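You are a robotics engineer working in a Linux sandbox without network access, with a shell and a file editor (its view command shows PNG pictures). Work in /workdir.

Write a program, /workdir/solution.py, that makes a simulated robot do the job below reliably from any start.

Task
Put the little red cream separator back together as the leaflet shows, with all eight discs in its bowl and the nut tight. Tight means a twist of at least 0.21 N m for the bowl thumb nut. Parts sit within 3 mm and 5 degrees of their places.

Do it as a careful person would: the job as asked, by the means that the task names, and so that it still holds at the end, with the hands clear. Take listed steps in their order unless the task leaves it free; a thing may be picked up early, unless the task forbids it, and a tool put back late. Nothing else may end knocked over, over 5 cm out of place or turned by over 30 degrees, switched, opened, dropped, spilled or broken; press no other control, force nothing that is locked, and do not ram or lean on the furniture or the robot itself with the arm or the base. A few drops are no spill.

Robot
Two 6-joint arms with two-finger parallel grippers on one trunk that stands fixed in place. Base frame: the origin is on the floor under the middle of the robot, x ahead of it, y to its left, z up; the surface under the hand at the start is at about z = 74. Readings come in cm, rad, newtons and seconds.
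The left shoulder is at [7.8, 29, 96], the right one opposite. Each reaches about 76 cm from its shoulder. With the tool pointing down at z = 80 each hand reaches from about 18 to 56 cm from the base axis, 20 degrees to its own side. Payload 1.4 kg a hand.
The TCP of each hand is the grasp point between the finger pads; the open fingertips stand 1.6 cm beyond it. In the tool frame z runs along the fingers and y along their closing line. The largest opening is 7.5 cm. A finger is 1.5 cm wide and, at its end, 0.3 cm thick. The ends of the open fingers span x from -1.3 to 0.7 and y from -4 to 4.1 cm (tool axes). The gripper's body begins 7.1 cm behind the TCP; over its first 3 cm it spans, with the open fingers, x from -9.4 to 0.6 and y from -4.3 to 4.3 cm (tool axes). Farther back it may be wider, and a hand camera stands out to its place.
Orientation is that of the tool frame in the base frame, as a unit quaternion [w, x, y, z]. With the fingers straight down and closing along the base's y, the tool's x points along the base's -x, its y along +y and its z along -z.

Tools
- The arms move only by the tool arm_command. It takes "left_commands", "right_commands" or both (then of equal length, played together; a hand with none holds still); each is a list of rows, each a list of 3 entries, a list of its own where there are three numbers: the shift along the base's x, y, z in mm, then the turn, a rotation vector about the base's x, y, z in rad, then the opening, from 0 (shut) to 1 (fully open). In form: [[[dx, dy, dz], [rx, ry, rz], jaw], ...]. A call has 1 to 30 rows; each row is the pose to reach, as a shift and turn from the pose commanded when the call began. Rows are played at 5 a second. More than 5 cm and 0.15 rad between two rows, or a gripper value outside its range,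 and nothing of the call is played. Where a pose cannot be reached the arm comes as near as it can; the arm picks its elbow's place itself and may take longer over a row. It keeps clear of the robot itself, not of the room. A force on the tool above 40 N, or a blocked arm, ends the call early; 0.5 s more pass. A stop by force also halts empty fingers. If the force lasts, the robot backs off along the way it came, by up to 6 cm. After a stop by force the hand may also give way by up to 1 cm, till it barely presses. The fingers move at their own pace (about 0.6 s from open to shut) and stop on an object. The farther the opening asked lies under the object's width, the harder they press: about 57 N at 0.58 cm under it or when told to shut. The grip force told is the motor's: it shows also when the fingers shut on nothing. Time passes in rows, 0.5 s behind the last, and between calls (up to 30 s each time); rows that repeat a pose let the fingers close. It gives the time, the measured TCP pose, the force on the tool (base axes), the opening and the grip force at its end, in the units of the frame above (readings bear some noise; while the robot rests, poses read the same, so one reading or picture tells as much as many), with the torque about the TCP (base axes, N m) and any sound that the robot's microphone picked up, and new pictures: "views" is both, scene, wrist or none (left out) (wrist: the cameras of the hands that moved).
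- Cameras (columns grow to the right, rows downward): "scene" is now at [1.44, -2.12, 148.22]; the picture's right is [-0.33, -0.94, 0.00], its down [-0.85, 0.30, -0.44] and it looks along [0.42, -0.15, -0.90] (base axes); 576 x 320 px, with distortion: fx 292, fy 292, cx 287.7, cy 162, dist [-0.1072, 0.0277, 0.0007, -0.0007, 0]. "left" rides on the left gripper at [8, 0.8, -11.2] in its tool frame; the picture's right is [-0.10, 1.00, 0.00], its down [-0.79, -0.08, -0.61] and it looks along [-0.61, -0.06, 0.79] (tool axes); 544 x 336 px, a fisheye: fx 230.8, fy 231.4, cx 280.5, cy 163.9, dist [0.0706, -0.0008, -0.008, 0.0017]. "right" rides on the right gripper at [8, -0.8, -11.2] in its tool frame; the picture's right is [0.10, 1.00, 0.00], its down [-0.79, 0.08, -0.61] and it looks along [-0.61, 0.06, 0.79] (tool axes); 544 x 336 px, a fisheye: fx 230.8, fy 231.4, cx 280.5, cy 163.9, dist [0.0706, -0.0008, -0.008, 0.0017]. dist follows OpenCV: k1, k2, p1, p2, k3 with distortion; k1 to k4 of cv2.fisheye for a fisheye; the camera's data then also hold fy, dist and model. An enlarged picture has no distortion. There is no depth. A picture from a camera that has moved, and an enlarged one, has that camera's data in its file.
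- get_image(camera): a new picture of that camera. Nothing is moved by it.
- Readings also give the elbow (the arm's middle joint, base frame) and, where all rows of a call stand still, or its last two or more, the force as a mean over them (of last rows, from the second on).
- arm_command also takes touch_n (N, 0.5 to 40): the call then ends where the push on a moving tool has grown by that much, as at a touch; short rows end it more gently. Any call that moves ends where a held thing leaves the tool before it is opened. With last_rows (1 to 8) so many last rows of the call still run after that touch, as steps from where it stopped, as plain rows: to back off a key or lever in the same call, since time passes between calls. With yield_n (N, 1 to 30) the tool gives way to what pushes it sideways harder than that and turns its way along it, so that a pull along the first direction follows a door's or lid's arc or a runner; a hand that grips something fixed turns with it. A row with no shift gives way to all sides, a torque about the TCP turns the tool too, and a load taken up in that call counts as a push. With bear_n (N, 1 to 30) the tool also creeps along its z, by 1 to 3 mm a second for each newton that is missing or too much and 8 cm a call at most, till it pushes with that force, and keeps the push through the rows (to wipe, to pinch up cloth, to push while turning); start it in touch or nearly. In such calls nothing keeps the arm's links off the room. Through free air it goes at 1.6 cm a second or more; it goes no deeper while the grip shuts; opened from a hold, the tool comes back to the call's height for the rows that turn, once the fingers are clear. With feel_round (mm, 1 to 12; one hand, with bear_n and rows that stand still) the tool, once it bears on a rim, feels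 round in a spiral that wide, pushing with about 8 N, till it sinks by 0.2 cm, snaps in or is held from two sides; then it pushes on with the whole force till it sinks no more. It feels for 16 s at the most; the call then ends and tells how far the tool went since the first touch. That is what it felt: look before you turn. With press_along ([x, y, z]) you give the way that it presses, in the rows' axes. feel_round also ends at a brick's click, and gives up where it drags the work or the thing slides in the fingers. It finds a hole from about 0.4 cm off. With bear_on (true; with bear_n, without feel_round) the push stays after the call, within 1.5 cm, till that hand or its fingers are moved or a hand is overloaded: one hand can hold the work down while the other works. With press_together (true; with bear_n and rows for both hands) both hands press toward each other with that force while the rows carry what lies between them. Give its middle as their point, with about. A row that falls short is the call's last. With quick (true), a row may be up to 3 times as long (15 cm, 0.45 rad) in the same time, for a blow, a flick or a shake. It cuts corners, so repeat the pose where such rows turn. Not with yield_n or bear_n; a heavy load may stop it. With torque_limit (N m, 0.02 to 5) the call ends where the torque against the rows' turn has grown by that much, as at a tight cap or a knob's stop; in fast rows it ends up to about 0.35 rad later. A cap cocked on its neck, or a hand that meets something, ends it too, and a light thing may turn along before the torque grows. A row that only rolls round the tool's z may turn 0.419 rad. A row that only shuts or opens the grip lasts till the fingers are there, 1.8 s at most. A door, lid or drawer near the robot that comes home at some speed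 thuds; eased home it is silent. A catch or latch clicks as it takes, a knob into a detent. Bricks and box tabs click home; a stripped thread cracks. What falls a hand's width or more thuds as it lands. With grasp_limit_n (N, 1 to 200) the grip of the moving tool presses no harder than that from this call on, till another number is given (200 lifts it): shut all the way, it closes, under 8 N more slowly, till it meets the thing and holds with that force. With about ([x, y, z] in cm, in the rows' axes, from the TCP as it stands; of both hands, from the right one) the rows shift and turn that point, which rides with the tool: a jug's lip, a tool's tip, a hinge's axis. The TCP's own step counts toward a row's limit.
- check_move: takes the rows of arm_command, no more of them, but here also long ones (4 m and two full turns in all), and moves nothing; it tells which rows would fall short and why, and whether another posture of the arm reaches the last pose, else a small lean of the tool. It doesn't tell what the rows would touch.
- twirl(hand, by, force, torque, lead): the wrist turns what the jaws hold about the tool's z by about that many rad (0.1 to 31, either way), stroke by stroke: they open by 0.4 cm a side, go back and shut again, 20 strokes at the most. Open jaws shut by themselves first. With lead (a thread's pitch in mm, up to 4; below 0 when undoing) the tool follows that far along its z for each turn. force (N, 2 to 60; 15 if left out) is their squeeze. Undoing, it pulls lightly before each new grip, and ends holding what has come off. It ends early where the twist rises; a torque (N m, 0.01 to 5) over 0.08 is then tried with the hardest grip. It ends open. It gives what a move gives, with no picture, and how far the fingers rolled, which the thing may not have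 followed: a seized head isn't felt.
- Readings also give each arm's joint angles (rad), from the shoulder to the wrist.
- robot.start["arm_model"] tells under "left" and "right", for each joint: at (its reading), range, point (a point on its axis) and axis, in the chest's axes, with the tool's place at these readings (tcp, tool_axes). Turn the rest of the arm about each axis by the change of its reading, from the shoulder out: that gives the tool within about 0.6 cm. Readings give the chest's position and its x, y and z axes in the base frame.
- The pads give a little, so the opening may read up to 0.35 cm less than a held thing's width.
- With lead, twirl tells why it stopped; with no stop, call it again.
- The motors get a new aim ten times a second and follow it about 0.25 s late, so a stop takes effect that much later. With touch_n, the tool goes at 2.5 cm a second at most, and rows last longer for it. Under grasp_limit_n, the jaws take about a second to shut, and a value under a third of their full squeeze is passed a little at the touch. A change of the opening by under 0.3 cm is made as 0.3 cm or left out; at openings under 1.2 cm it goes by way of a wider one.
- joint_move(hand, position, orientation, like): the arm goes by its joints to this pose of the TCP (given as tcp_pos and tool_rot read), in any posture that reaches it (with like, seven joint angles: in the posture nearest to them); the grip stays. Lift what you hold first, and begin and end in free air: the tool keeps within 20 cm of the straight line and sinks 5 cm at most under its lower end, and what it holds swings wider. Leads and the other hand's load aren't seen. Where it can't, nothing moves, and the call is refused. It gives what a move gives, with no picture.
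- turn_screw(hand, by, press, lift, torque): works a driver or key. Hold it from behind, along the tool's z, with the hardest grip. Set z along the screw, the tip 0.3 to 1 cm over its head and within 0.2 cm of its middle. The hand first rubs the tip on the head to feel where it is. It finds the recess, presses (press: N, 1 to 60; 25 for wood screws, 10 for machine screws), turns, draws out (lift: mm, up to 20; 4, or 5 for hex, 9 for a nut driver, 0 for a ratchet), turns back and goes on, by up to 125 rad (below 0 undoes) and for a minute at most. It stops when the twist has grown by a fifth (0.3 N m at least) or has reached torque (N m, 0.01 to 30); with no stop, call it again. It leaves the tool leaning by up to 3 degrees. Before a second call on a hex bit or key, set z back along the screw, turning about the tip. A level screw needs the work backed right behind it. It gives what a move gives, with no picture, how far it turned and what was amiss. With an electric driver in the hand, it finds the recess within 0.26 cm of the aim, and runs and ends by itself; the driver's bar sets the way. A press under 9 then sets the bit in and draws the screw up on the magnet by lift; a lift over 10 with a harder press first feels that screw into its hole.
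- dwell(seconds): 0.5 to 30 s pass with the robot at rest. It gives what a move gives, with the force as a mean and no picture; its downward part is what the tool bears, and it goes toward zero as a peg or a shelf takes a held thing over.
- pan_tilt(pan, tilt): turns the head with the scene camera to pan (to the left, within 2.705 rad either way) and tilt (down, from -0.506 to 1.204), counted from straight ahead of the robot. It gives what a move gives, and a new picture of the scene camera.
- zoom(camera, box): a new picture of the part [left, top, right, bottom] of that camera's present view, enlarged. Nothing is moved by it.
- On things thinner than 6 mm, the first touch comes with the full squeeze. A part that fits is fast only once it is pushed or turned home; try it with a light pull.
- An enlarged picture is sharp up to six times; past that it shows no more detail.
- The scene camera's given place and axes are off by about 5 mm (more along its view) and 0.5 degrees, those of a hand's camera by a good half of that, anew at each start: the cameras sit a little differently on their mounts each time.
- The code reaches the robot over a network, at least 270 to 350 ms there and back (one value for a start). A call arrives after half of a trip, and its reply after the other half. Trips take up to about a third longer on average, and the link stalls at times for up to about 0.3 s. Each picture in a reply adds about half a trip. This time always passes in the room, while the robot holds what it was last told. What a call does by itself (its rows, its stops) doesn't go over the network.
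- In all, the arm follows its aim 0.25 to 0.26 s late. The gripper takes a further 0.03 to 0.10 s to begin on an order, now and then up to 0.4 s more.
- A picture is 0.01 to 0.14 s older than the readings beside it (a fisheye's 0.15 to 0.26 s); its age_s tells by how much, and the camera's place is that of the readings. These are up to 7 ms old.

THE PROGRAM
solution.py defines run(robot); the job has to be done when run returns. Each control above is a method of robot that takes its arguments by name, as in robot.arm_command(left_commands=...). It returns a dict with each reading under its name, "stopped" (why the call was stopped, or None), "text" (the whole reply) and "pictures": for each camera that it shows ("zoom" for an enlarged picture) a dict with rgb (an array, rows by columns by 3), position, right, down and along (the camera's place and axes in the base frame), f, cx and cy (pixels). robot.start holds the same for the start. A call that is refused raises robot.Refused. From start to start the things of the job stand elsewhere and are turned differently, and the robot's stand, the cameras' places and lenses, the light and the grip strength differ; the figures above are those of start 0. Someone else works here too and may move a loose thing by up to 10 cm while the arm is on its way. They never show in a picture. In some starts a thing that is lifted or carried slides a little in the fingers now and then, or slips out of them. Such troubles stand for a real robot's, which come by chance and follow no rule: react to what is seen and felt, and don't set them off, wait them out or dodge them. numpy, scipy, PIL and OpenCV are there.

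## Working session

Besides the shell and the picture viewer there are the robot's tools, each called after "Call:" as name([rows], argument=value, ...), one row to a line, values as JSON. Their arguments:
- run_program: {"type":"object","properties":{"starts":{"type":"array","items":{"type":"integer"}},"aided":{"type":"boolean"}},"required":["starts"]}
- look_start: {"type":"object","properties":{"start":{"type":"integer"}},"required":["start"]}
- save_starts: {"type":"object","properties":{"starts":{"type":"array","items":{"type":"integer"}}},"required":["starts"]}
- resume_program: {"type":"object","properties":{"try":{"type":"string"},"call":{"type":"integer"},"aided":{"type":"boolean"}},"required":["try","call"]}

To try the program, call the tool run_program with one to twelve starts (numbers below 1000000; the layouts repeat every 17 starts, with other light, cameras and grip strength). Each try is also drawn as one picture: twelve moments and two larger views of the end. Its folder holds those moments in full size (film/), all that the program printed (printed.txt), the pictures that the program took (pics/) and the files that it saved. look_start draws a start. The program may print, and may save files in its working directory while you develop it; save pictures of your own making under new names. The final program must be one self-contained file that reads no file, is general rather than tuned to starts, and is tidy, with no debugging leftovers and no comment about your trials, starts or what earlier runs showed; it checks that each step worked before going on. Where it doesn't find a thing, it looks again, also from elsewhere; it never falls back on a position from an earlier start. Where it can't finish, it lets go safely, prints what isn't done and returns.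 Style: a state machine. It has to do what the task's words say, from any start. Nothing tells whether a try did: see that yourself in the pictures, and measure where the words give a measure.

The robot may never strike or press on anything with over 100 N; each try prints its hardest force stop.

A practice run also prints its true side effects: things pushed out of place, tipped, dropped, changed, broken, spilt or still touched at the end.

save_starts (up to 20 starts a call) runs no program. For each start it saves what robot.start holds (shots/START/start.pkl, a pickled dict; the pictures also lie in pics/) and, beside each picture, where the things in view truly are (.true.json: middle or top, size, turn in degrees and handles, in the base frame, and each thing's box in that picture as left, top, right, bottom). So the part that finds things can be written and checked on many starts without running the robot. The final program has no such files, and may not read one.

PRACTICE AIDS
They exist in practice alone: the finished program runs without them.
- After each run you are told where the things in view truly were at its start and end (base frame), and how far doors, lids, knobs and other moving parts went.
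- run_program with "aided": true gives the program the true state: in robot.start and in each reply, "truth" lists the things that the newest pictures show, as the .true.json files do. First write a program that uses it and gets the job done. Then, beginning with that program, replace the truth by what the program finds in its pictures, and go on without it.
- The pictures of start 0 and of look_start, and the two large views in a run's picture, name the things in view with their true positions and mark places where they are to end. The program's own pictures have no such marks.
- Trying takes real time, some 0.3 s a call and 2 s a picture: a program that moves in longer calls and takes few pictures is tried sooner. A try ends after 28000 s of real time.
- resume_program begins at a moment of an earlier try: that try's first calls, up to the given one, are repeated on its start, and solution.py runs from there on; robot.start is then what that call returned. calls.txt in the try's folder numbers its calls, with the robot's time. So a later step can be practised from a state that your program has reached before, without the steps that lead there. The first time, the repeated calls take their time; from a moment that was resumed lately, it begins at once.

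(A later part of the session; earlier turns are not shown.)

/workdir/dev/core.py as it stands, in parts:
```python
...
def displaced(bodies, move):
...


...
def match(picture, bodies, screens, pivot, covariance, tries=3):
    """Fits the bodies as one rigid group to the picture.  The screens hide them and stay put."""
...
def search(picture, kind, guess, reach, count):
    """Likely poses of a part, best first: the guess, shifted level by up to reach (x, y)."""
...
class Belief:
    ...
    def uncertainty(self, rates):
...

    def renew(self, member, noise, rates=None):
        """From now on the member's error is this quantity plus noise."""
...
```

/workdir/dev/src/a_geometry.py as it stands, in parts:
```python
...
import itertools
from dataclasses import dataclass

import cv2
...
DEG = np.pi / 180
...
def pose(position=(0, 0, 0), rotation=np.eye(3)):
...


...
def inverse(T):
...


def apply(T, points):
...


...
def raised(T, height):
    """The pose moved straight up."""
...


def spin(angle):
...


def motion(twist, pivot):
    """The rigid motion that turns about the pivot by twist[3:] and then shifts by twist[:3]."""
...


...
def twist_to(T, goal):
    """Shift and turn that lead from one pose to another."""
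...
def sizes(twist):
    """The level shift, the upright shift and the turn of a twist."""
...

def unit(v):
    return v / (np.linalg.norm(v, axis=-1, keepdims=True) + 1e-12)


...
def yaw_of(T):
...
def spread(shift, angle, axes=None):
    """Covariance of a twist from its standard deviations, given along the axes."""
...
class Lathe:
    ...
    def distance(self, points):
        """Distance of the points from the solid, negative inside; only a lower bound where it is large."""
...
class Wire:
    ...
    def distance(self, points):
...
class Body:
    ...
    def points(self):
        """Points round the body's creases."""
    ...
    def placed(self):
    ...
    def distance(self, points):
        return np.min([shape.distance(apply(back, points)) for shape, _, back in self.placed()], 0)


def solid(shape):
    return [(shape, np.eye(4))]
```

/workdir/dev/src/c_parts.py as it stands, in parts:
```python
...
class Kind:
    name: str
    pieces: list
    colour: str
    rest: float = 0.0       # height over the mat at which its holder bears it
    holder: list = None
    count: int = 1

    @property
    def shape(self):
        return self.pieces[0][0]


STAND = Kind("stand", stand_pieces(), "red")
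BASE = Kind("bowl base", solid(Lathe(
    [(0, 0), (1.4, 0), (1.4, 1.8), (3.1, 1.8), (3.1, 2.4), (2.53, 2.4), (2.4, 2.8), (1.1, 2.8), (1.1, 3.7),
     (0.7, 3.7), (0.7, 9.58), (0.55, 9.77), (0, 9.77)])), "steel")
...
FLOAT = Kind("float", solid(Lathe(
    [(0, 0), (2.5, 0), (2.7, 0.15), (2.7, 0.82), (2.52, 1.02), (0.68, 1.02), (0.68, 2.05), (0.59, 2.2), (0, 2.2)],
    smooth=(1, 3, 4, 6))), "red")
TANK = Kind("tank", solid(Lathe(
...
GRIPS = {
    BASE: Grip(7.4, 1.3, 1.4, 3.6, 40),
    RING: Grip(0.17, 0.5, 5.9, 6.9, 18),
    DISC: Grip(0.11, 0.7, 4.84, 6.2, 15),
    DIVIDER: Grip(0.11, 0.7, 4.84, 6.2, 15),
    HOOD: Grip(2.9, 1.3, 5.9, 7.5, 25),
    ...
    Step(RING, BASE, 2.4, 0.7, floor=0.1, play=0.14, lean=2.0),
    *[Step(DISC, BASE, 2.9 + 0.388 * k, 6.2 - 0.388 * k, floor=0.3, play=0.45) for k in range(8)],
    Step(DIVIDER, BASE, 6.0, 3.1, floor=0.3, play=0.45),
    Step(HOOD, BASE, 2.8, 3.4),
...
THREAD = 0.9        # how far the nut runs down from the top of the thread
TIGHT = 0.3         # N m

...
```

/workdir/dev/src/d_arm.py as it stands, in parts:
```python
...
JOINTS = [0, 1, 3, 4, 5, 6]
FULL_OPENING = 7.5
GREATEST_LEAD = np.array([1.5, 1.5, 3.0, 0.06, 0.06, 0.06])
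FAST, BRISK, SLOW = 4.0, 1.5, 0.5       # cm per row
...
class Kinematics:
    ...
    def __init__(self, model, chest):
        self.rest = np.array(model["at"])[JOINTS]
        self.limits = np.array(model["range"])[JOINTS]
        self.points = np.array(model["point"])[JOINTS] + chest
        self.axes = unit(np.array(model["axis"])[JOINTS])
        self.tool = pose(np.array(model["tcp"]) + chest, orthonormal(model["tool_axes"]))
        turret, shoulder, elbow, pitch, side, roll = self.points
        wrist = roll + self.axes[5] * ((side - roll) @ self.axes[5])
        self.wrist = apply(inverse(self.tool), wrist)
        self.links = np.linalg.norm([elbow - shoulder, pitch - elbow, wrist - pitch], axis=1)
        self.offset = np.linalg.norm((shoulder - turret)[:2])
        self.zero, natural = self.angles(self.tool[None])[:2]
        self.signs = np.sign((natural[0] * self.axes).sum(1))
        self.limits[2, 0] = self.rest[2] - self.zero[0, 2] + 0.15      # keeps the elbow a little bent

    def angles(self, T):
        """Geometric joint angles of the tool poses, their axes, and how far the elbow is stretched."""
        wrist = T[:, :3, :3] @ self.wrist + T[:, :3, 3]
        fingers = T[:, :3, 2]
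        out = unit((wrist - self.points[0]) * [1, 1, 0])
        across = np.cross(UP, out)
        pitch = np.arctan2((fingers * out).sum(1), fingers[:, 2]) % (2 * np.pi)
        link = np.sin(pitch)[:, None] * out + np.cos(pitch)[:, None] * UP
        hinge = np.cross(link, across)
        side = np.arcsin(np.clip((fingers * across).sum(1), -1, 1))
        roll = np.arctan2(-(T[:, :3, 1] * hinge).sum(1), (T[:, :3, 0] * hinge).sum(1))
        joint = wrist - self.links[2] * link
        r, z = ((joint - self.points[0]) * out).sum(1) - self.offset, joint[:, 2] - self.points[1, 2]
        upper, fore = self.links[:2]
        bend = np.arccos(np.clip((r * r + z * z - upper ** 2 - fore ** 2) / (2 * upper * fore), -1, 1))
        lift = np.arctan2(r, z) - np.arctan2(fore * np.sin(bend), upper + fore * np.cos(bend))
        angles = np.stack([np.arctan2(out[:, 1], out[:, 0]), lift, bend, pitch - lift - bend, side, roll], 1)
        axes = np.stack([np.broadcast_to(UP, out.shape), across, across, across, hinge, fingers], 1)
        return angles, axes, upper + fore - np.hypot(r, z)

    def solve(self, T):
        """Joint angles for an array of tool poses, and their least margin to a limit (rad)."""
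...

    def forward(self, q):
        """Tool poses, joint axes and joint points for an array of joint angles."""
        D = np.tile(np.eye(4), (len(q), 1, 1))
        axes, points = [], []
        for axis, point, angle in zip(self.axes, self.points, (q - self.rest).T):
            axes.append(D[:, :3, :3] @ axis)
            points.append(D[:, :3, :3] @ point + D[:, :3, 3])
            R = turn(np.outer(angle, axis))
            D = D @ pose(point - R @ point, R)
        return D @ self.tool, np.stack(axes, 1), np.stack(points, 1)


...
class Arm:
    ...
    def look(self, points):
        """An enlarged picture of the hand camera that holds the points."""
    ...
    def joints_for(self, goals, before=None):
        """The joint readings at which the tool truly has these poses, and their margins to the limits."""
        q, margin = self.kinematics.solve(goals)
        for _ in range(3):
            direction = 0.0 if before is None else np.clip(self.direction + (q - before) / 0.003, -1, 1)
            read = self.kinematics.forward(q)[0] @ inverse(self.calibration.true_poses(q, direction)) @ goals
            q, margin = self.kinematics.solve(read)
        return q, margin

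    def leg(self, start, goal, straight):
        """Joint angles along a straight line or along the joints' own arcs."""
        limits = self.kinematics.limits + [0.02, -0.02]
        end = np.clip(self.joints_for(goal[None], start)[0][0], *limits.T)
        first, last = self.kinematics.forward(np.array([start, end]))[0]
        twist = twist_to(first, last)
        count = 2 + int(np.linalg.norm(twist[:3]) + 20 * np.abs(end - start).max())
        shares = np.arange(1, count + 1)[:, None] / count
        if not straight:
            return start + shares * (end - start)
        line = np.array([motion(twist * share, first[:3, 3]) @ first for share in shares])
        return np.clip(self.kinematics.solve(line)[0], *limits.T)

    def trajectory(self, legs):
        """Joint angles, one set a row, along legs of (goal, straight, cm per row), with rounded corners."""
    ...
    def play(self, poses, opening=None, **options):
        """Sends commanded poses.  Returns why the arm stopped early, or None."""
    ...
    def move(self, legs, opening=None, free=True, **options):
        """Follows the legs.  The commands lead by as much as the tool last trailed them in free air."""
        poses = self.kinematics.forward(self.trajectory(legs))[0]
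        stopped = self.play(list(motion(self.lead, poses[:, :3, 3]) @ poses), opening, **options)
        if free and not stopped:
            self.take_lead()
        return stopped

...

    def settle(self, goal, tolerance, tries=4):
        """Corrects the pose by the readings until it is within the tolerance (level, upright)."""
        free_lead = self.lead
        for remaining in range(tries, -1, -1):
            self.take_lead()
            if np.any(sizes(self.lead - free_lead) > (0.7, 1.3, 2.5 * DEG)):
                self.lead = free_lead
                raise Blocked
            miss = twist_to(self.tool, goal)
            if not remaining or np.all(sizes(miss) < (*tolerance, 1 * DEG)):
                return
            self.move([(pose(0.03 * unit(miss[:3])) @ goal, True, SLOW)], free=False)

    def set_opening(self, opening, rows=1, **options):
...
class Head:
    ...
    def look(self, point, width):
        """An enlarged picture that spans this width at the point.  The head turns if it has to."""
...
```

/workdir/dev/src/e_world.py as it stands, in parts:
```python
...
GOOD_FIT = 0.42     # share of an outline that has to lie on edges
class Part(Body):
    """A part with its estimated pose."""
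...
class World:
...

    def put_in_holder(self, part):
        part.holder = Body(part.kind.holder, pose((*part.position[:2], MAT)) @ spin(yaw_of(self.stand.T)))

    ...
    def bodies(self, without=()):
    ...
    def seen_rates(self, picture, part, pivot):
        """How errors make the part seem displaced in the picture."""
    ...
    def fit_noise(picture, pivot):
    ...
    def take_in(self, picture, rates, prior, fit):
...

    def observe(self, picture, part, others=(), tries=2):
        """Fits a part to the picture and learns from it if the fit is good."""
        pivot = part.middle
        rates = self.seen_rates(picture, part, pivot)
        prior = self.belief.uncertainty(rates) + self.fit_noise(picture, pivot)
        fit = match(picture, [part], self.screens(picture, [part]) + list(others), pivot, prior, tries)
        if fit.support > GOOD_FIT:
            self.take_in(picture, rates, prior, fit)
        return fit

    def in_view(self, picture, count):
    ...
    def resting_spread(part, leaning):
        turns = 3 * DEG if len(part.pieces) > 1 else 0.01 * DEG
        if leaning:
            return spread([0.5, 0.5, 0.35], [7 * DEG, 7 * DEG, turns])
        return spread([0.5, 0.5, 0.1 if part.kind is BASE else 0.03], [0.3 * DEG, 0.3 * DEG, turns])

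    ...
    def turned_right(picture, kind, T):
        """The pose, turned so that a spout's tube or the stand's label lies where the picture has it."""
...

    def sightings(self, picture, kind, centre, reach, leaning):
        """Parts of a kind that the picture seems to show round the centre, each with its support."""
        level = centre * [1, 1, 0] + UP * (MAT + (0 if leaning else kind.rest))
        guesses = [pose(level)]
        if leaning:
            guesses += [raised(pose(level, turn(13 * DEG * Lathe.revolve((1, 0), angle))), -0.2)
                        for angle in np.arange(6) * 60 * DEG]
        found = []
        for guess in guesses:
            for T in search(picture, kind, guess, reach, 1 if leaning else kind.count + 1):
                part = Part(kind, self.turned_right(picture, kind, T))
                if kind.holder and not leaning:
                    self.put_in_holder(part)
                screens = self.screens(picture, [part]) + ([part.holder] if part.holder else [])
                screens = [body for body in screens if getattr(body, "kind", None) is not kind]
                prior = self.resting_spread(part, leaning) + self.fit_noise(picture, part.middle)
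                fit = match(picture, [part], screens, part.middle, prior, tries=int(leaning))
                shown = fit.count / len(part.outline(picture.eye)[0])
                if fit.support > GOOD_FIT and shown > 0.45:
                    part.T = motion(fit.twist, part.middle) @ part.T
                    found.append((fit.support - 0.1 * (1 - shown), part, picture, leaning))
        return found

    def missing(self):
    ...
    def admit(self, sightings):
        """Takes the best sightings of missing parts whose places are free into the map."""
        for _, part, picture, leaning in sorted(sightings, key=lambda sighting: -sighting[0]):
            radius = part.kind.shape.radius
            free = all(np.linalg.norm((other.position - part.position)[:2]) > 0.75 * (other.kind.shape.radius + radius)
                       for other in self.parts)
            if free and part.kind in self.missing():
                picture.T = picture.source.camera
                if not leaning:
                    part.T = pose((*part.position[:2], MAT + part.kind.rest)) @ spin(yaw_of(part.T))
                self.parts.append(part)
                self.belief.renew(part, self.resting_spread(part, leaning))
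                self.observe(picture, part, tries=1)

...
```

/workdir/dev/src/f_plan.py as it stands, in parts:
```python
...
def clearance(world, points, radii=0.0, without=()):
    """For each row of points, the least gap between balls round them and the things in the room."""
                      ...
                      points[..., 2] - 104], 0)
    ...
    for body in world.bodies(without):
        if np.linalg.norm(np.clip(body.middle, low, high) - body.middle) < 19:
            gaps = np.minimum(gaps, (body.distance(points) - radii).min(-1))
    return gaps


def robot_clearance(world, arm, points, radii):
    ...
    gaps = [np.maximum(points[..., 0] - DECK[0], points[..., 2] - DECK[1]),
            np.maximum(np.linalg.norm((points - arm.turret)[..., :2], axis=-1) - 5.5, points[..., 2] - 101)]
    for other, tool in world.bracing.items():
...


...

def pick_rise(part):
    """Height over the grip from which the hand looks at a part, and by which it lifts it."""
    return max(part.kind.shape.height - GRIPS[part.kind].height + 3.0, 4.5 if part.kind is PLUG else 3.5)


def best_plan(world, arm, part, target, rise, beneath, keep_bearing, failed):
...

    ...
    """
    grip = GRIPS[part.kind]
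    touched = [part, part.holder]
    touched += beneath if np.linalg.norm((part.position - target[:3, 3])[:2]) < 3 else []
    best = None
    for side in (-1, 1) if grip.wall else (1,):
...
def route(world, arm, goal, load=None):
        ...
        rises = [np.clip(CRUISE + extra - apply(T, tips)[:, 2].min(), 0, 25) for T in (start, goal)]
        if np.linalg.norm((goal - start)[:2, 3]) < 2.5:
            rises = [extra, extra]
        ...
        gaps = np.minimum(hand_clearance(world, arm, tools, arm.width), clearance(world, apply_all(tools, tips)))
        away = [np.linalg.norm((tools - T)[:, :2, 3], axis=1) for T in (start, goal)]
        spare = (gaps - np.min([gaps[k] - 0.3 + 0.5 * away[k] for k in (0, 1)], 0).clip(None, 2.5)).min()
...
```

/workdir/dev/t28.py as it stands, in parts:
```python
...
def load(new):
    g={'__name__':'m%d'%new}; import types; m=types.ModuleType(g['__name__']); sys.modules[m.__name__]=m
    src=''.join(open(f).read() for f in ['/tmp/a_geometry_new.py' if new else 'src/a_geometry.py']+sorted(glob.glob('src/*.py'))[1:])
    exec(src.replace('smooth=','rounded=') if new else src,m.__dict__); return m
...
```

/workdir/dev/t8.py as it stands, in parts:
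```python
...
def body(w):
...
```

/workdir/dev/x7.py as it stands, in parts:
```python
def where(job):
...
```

```bash
cd /workdir; for s in 0 4 9 13; do echo start $s; sed -n '/cone disc/,/bowl hood/p' runs/020_start$s/log.txt | grep verify | sed 's/.*fit(\([0-9.]*\)[^)]*) /\1 /; s/  */ /g; s/T\[.*\] t/t/; s/y-*[0-9.]* //' | tr '\n' ';' | sed 's/0\./\./g'; echo; done; grep -h "SOUND\|left the tool" runs/0[12]*/log.txt | cut -c1-140 | sort | uniq -c | sort -rn | head -20; cat dev/mock.py
```

```text
start 0
.68 [.01 .01 .13] [ .1 -. . ] t0 z[84.2, 85.4];.81 [.02 .05 .22] [ .1 -.2 . ] t0 z[84.6, 85.8];.76 [ .01 -.01 .33] [ .1 -.1 . ] t0 z[85.0, 86.2];
start 4
.75 [-.04 -.01 .18] [-.1 -.1 . ] t0 z[84.2, 85.4];.77 [-.03 -.01 .28] [ .2 -.6 . ] t0 z[84.6, 85.8];.75 [-.04 -.02 .39] [ .2 -.4 . ] t0 z[85.0, 86.2];.00 [. . .] [ . -. .] t0 z[85.0, 86.2];.55 [-.01 -.05 .54] [-.6 .2 -. ] t0 z[85.8, 87.0];.67 [ .01 -.03 .64] [-.1 .2 -. ] t0 z[86.2, 87.4];.82 [-.09 .06 -.41] [ .3 -.2 . ] t0 z[85.4, 86.6];.57 [ .01 -.01 .76] [-.2 -.1 -. ] t0 z[86.9, 88.2];.46 [. .01 .87] [-.2 . -. ] t0 z[87.3, 89.5];
start 9
.68 [-.05 -.01 .23] [-1.5 3.9 . ] t7 z[84.0, 86.0];.68 [ . -. .35] [-1. 2.3 . ] t6 z[84.4, 86.3];.00 [. . .] [ . -. -.] t6 z[84.4, 86.3];.69 [-.05 . .5 ] [-1.6 4.4 . ] t6 z[85.2, 87.1];
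start 13
.64 [.02 .03 .13] [.1 . . ] t0 z[84.2, 85.4];.74 [. . .25] [ .1 -.1 . ] t0 z[84.6, 85.8];.74 [.02 .01 .35] [ . -.2 . ] t0 z[85.0, 86.2];.72 [-.01 -.01 .42] [ . -.2 . ] t0 z[85.4, 86.6];.69 [-.01 .01 .52] [ .1 -.1 . ] t0 z[85.8, 87.0];.00 [-. -. .] [-. . -.] t0 z[85.8, 87.0];.64 [-. -.02 .69] [ .2 -. . ] t0 z[86.6, 87.8];.65 [-.06 .09 -.34] [ .1 -.5 . ] t0 z[85.7, 87.0];.42 [-. -. .] [-. . -.] t0 z[87.3, 89.5];
      1   [54 114s] travel stopped in row 9 (left hand): the held thing left the tool; the commanded pose is now the measured one
      1    [54] STOP stopped in row 9 (left hand): the held thing left the tool; the commanded pose is now the measured one
      1    [54] SOUND heard: thud
      1    [51] STOP stopped in row 7 (right hand): the held thing left the tool; the commanded pose is now the measured one
      1    [198] STOP stopped in row 22 (right hand): the held thing left the tool; the commanded pose is now the measured one
      1    [176] STOP stopped in row 23 (right hand): the held thing left the tool; the commanded pose is now the measured one
      1    [139] STOP stopped in row 30 (right hand): the held thing left the tool; the commanded pose is now the measured one
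# offline dry run: ideal arms, vision stubbed; catches crashes, row limits and tells the robot time
import os,sys
exec(open('/workdir/dev/lay.py').read())
class Refused(Exception): pass
class Mock:
    Refused=Refused
    def __init__(s,job):
        s.job=job; s.start=job.robot.start; s.clock=0; s.cmd={a.side:a.read.copy() for a in job.world.arms}; s.w={'left':7.5,'right':7.5}; s.pics=0; s.turn=0
    def reply(s,stopped=None):
        r=dict(clock=s.clock,stopped=stopped,text='',pictures={})
        for k,T in s.cmd.items():
            x,y,z,w=Rotation.from_matrix(T[:3,:3]).as_quat(); r.update({k+'_tcp_pos':T[:3,3].tolist(),k+'_tool_rot':[w,x,y,z],k+'_width':s.w[k],k+'_force':[0,0,0],k+'_wrist_torque':[0,0,0]})
        return r
    def arm_command(s,left_commands=None,right_commands=None,**o):
        stopped=None
        for k,rows in(('left',left_commands),('right',right_commands)):
            if not rows: continue
            assert len(rows)<=30
            P=[s.cmd[k]]+[motion(np.r_[np.array(a)/10,b],s.cmd[k][:3,3])@s.cmd[k] for a,b,_ in rows]
            for a,b in zip(P,P[1:]):
                t=twist_to(a,b); assert np.linalg.norm(t[:3])<5 and np.linalg.norm(t[3:])<.15,t
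            arm=[a for a in s.job.world.arms if a.side==k][0]; m=arm.kinematics.solve(np.array(P))[1].min()
            if m<-.01: LOG.append('   MARGIN %.2f'%m)
            if 'torque_limit' in o:
                s.turn+=sum(np.linalg.norm(twist_to(a,b)[3:]) for a,b in zip(P,P[1:]))
                if s.turn>37: stopped='torque'; P=P[:2]
            s.cmd[k]=P[-1]; j=rows[-1][2]*7.5; s.w[k]=j if j>0 else 5.7 if s.job.step.kind is NUT and abs(P[-1][2,2])<.3 else s.job.grip.width-.1; s.clock+=.2*len(rows)+.9
        return s.reply(stopped)
    def pic(s,camera):
        s.pics+=1; s.clock+=.5; a=[a for a in s.job.world.arms if a.side==camera][0]; T=s.cmd[camera]@a.told_mount
        return dict(rgb=np.zeros((544,544,3),np.uint8),position=T[:3,3],right=T[:3,0],down=T[:3,1],along=T[:3,2],f=400,cx=272,cy=272)
    def zoom(s,camera,box): return {**s.reply(),'pictures':{'zoom':s.pic(camera)}}
    def get_image(s,camera): return {**s.reply(),'pictures':{camera:s.pic(camera)}}
    def dwell(s,seconds): s.clock+=seconds; return s.reply()
def match(picture,bodies,screens,pivot,covariance,tries=3): return Fit(np.zeros(6),np.eye(6)*100,.7,300)
def dry(i):
    LOG.clear(); job=layout(i); del job.take_over; w=job.world
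    for a in w.arms: a.commanded=a.read.copy()
    for p in w.parts: w.belief.renew(p,spread(.1,.01))
    r=Counter(Mock(job)); job.robot=r
    for a in w.arms: a.robot=r
    state=job.choose; t=time.process_time(); end='ok'
    try:
        while state:
            if state.__name__=='approach': LOG.append(f"== {job.step.kind.name} {job.arm.side} cost {job.plan.cost:.1f} tilt {angle_between(job.plan.hold[:3,2],-UP)/DEG:.0f}")
            state=state()
    except Exception: end=traceback.format_exc()[-900:]
    open(f'log{i}.txt','w').write('\n'.join(LOG))
    return f'{i} {end} clock {r.clock:.0f} calls {r.n} pics {r._r.pics} cpu {time.process_time()-t:.0f} '+' '.join(l.strip() for l in LOG if 'MARGIN' in l or 'stroke' in l or 'brace ' in l or 'setback' in l)
if __name__=='__main__':
    os.makedirs('/tmp/mock',exist_ok=True); os.chdir('/tmp/mock')
    import multiprocessing as mp
    for r in mp.Pool(2).map(dry,[int(a) for a in sys.argv[1:]] or range(17)): print(r)
```

```bash
cd /workdir; cp -r dev/src dev/src_v6; cd dev; python3 - <<'E'
def sub(p,*pairs):
    p='src/'+p; s=open(p).read()
    for a,b in pairs:
        assert s.count(a)==1,(p,s.count(a),a); s=s.replace(a,b)
    open(p,'w').write(s)
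sub('a_geometry.py',('''        return np.min([shape.distance(apply(back, points)) for shape, _, back in self.placed()], 0)
''','''        return np.min([shape.distance(apply(back, points)) for shape, _, back in self.placed()], 0)

    def distance_from_above(self, points):
        """Like distance, but the space under the body's widest level counts as taken."""
        rim = self.points()
        reach = np.linalg.norm((rim - self.position)[:, :2], axis=1)
        return self.distance(np.maximum(points, [-np.inf, -np.inf, rim[reach > reach.max() - 0.3, 2].mean()]))
'''))
sub('c_parts.py',('''    [(0, 0), (2.5, 0), (2.7, 0.15), (2.7, 0.82), (2.52, 1.02), (0.68, 1.02), (0.68, 2.05), (0.59, 2.2), (0, 2.2)],
    smooth=(1, 3, 4, 6))), "red")''','''    [(0, 0), (2.55, 0), (2.76, 0.12), (2.76, 0.87), (2.61, 1.05), (0.69, 1.02), (0.69, 2.1), (0.61, 2.28), (0, 2.28)],
    smooth=(1, 3, 6))), "red")'''),
 ("floor=0.3, play=0.45) for k","floor=0.3) for k"),("3.1, floor=0.3, play=0.45)","3.1, floor=0.3)"),
 ("TIGHT = 0.3         # N m","TIGHT = 0.33        # N m; well over what is asked, as the joints' friction blurs the reading"))
sub('d_arm.py',
 ("        self.limits[2, 0] = self.rest[2] - self.zero[0, 2] + 0.15      # keeps the elbow a little bent\n",""),
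 ("/ (2 * upper * fore), -1, 1))","/ (2 * upper * fore), -1, np.cos(LEAST_BEND)))"),
 ("FULL_OPENING = 7.5\n","LEAST_BEND = 0.17       # of the elbow\nFULL_OPENING = 7.5\n"),
 ('''        poses = self.kinematics.forward(self.trajectory(legs))[0]
        stopped = self.play(list(motion(self.lead, poses[:, :3, 3]) @ poses), opening, **options)
''','''        poses = self.kinematics.forward(self.trajectory(legs))[0]
        stopped = self.play(list(self.kinematics.within_reach(motion(self.lead, poses[:, :3, 3]) @ poses)),
                            opening, **options)
'''),
 ('''    def forward(self, q):''','''    def clipped(self, q):
        return np.clip(q, *(self.limits + [0.015, -0.015]).T)

    def within_reach(self, T):
        """The tool poses, drawn back where the arm can't take them."""
        q, margin = self.solve(T)
        return np.where(margin[:, None, None] > 0.015, T, self.forward(self.clipped(q))[0])

    def forward(self, q):'''),
 ('''        limits = self.kinematics.limits + [0.02, -0.02]
        end = np.clip(self.joints_for(goal[None], start)[0][0], *limits.T)
''','''        end = self.kinematics.clipped(self.joints_for(goal[None], start)[0][0])
'''),
 ("        return np.clip(self.kinematics.solve(line)[0], *limits.T)\n","        return self.kinematics.clipped(self.kinematics.solve(line)[0])\n"),
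 ('''            read = self.kinematics.forward(q)[0] @ inverse''','''            read = self.kinematics.forward(q)[0] @ inverse'''),
 ('''    def settle(self, goal, tolerance, tries=4):
        """Corrects the pose by the readings until it is within the tolerance (level, upright)."""
''','''    def settle(self, goal, tolerance, tries=3):
        """Corrects the pose by the readings until it is within the tolerance (level, upright).

        Each correction is a hop, so that the joints' friction always acts as it does on the way down.
        """
'''),
 ("> (0.7, 1.3, 2.5 * DEG)):","> (0.9, 1.4, 3 * DEG)):"),
 ('''            miss = twist_to(self.tool, goal)
            if not remaining or np.all(sizes(miss) < (*tolerance, 1 * DEG)):
                return
            self.move([(pose(0.03 * unit(miss[:3])) @ goal, True, SLOW)], free=False)
''','''            if not remaining or np.all(sizes(twist_to(self.tool, goal)) < (*tolerance, 1 * DEG)):
                return
            self.move([(raised(goal, 1.7), True, 0.7), (goal, True, 0.7)], free=False)
'''))
sub('f_plan.py',("(body.distance(points) - radii)","(body.distance_from_above(points) - radii)"),
 ("        if np.linalg.norm(np.clip(body.middle, low, high) - body.middle) < 19:","        if np.linalg.norm((np.clip(body.middle, low, high) - body.middle)[:2]) < 19:"),
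 ('''def pick_rise(part):
    """Height over the grip from which the hand looks at a part, and by which it lifts it."""
''','''def grip_for(world, part):
    """The part's grip; a thin part that lies on the table is taken with the very tips."""
    grip = GRIPS[part.kind]
    if grip.depth > grip.height and not part.holder and not world.on_tower(part):
        return replace(grip, depth=grip.height, tilt=0)
    return grip


def pick_rise(part):
    """Height over the grip from which the hand looks at a part, and by which it lifts it."""
'''),
 ('''    grip = GRIPS[part.kind]
    touched = [part, part.holder]
    touched += beneath if np.linalg.norm((part.position - target[:3, 3])[:2]) < 3 else []
''','''    grip = grip_for(world, part)
    touched = [part, part.holder] + beneath * bool(world.on_tower(part))
'''))
sub('a_geometry.py',("from dataclasses import dataclass\n","from dataclasses import dataclass, replace\n"),
 ('''def unit(v):''','''def level_distance(a, b):
    return np.linalg.norm((a - b)[..., :2], axis=-1)


def unit(v):'''),
 ("reach = np.linalg.norm((rim - self.position)[:, :2], axis=1)","reach = level_distance(rim, self.position)"))
sub('f_plan.py',("np.linalg.norm((np.clip(body.middle, low, high) - body.middle)[:2]) < 19","level_distance(np.clip(body.middle, low, high), body.middle) < 19"),
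 ("np.linalg.norm((points - arm.turret)[..., :2], axis=-1) - 5.5","level_distance(points, arm.turret) - 5.5"),
 ("np.linalg.norm((goal - start)[:2, 3]) < 2.5","level_distance(goal[:3, 3], start[:3, 3]) < 2.5"),
 ("np.linalg.norm((tools - T)[:, :2, 3], axis=1) for T","level_distance(tools[:, :3, 3], T[:3, 3]) for T"))
sub('e_world.py',
 ('''    def put_in_holder(self, part):''','''    @property
    def tower(self):
        return [part for part in self.parts if part.seated]

    def on_tower(self, part):
        return level_distance(part.position, self.stand.position) < 3

    def put_in_holder(self, part):'''),
 ('''    def observe(self, picture, part, others=(), tries=2):
        """Fits a part to the picture and learns from it if the fit is good."""
        pivot = part.middle
        rates = self.seen_rates(picture, part, pivot)
        prior = self.belief.uncertainty(rates) + self.fit_noise(picture, pivot)
        fit = match(picture, [part], self.screens(picture, [part]) + list(others), pivot, prior, tries)
        if fit.support > GOOD_FIT:
            self.take_in(picture, rates, prior, fit)
        return fit
''','''    def fit(self, picture, part, others=(), tries=2):
        """Fits a part to the picture.  Returns the rates and the prior that go with the fit, too."""
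        pivot = part.middle
        rates = self.seen_rates(picture, part, pivot)
        prior = self.belief.uncertainty(rates) + self.fit_noise(picture, pivot)
        return rates, prior, match(picture, [part], self.screens(picture, [part]) + list(others), pivot, prior, tries)

    def observe(self, picture, part, others=(), tries=2):
        """Fits a part to the picture and learns from it if the fit is good."""
        rates, prior, fit = self.fit(picture, part, others, tries)
        if fit.support > GOOD_FIT:
            self.take_in(picture, rates, prior, fit)
        return fit
'''),
 ("return spread([0.5, 0.5, 0.35], [7 * DEG, 7 * DEG, turns])","return spread([0.5, 0.5, 0.5], [7 * DEG, 7 * DEG, turns])"),
 ('''            for T in search(picture, kind, guess, reach, 1 if leaning else kind.count + 1):
                part = Part(kind, self.turned_right(picture, kind, T))
''','''            poses = [T for T in search(picture, kind, guess, reach, kind.count + 1) if self.may_lie(kind, T, leaning)]
            for T in poses[:1] if leaning else poses:
                part = Part(kind, self.turned_right(picture, kind, T))
'''),
 ('''    def sightings(self, picture''','''    def may_lie(self, kind, T, leaning):
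        """Tells whether the place is free; once a holder has been emptied, no more holders are assumed."""
        if kind.holder and self.fixtures and not leaning and not self.holders_at(T[:3, 3]):
            return False
        return all(level_distance(other.position, T[:3, 3]) > 0.75 * (other.kind.shape.radius + kind.shape.radius)
                   for other in self.parts)

    def holders_at(self, position):
        return [holder for holder in self.fixtures if level_distance(holder.position, position) < 1.5]

    def sightings(self, picture'''),
 ('''            radius = part.kind.shape.radius
            free = all(np.linalg.norm((other.position - part.position)[:2]) > 0.75 * (other.kind.shape.radius + radius)
                       for other in self.parts)
            if free and part.kind in self.missing():
                picture.T = picture.source.camera
''','''            if part.kind in self.missing() and self.may_lie(part.kind, part.T, leaning):
                picture.T = picture.source.camera
                if part.holder:
                    self.fixtures = [body for body in self.fixtures if body not in self.holders_at(part.position)]
'''))
open('src/e_world.py','a').write('''
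    def find_tower(self):
        """Looks with the scene camera where the tower has been moved to.  Returns whether it was found."""
        tower, stand = self.tower, self.stand
        rim = [part for part in tower if part.kind.shape.radius > 5][-1]
        picture = self.head.look(rim.middle, 60)
        screens = self.bodies(tower)
        prior = spread([0.7, 0.7, 0.2], np.array([0.3, 0.3, 8]) * DEG)
        best = GOOD_FIT, None
        for T in search(picture, rim.kind, rim.T, (13, 13), 2):
            move = self.turned_right(picture, STAND, T @ inverse(rim.T) @ stand.T @ spin(-yaw_of(stand.T)))
            move = move @ inverse(stand.T)
            pivot = apply(move, stand.position)
            fit = match(picture, displaced(tower, move), screens, pivot, prior)
            best = max(best, (fit.support, motion(fit.twist, pivot) @ move), key=lambda option: option[0])
        if best[1] is None:
            return False
        for part in tower:
            part.T = best[1] @ part.T
        self.belief.renew(stand, spread([0.6, 0.6, 0.2], np.array([0.4, 0.4, 3]) * DEG))
        for part in tower[1:]:
            self.belief.renew(part, spread(0.05, 0.5 * DEG), stand.rates(part.position))
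        return True
''')
E
grep -n "linalg.norm((.*:2\])" src/*.py
```

```text
src/d_arm.py:48:        self.offset = np.linalg.norm((shoulder - turret)[:2])
src/g_job.py:88:        return np.linalg.norm((self.part.position - self.world.stand.position)[:2]) < 3
```

```bash
cd /workdir; ls; ls dev dev/src; wc -l dev/src/*.py
```

```text
__pycache__
dev
pics
runs
shots
solution.py
start0
dev:
base.py
build.sh
core.py
dbg.py
draw.py
e1.py
e2.py
e3.py
e4.py
g1.py
g2.py
g3.py
g4.py
g5.py
g6.py
g7.py
g8.py
lag.py
lay.py
lg.sh
mock.py
mont.py
out
plot.py
rec.py
refine.py
resume.sh
shapes0.py
show.py
src
src_v6
t1.py
t10.py
t11.py
t12.py
t13.py
t14.py
t15.py
t16.py
t17.py
t18.py
t19.py
t2.py
t20.py
t21.py
t22.py
t23.py
t24.py
t25.py
t26.py
t27.py
t28.py
t3.py
t4.py
t5.py
t6.py
t7.py
t8.py
t9.py
tab.py
vis0.py
x1.py
x2.py
x3.py
x3p.py
x4.py
x5.py
x6.py
x7.py
x8.py
x9.py

dev/src:
a_geometry.py
b_vision.py
c_parts.py
d_arm.py
e_world.py
f_plan.py
g_job.py
  323 dev/src/a_geometry.py
  277 dev/src/b_vision.py
  187 dev/src/c_parts.py
  368 dev/src/d_arm.py
  232 dev/src/e_world.py
  165 dev/src/f_plan.py
  516 dev/src/g_job.py
 2068 total
```

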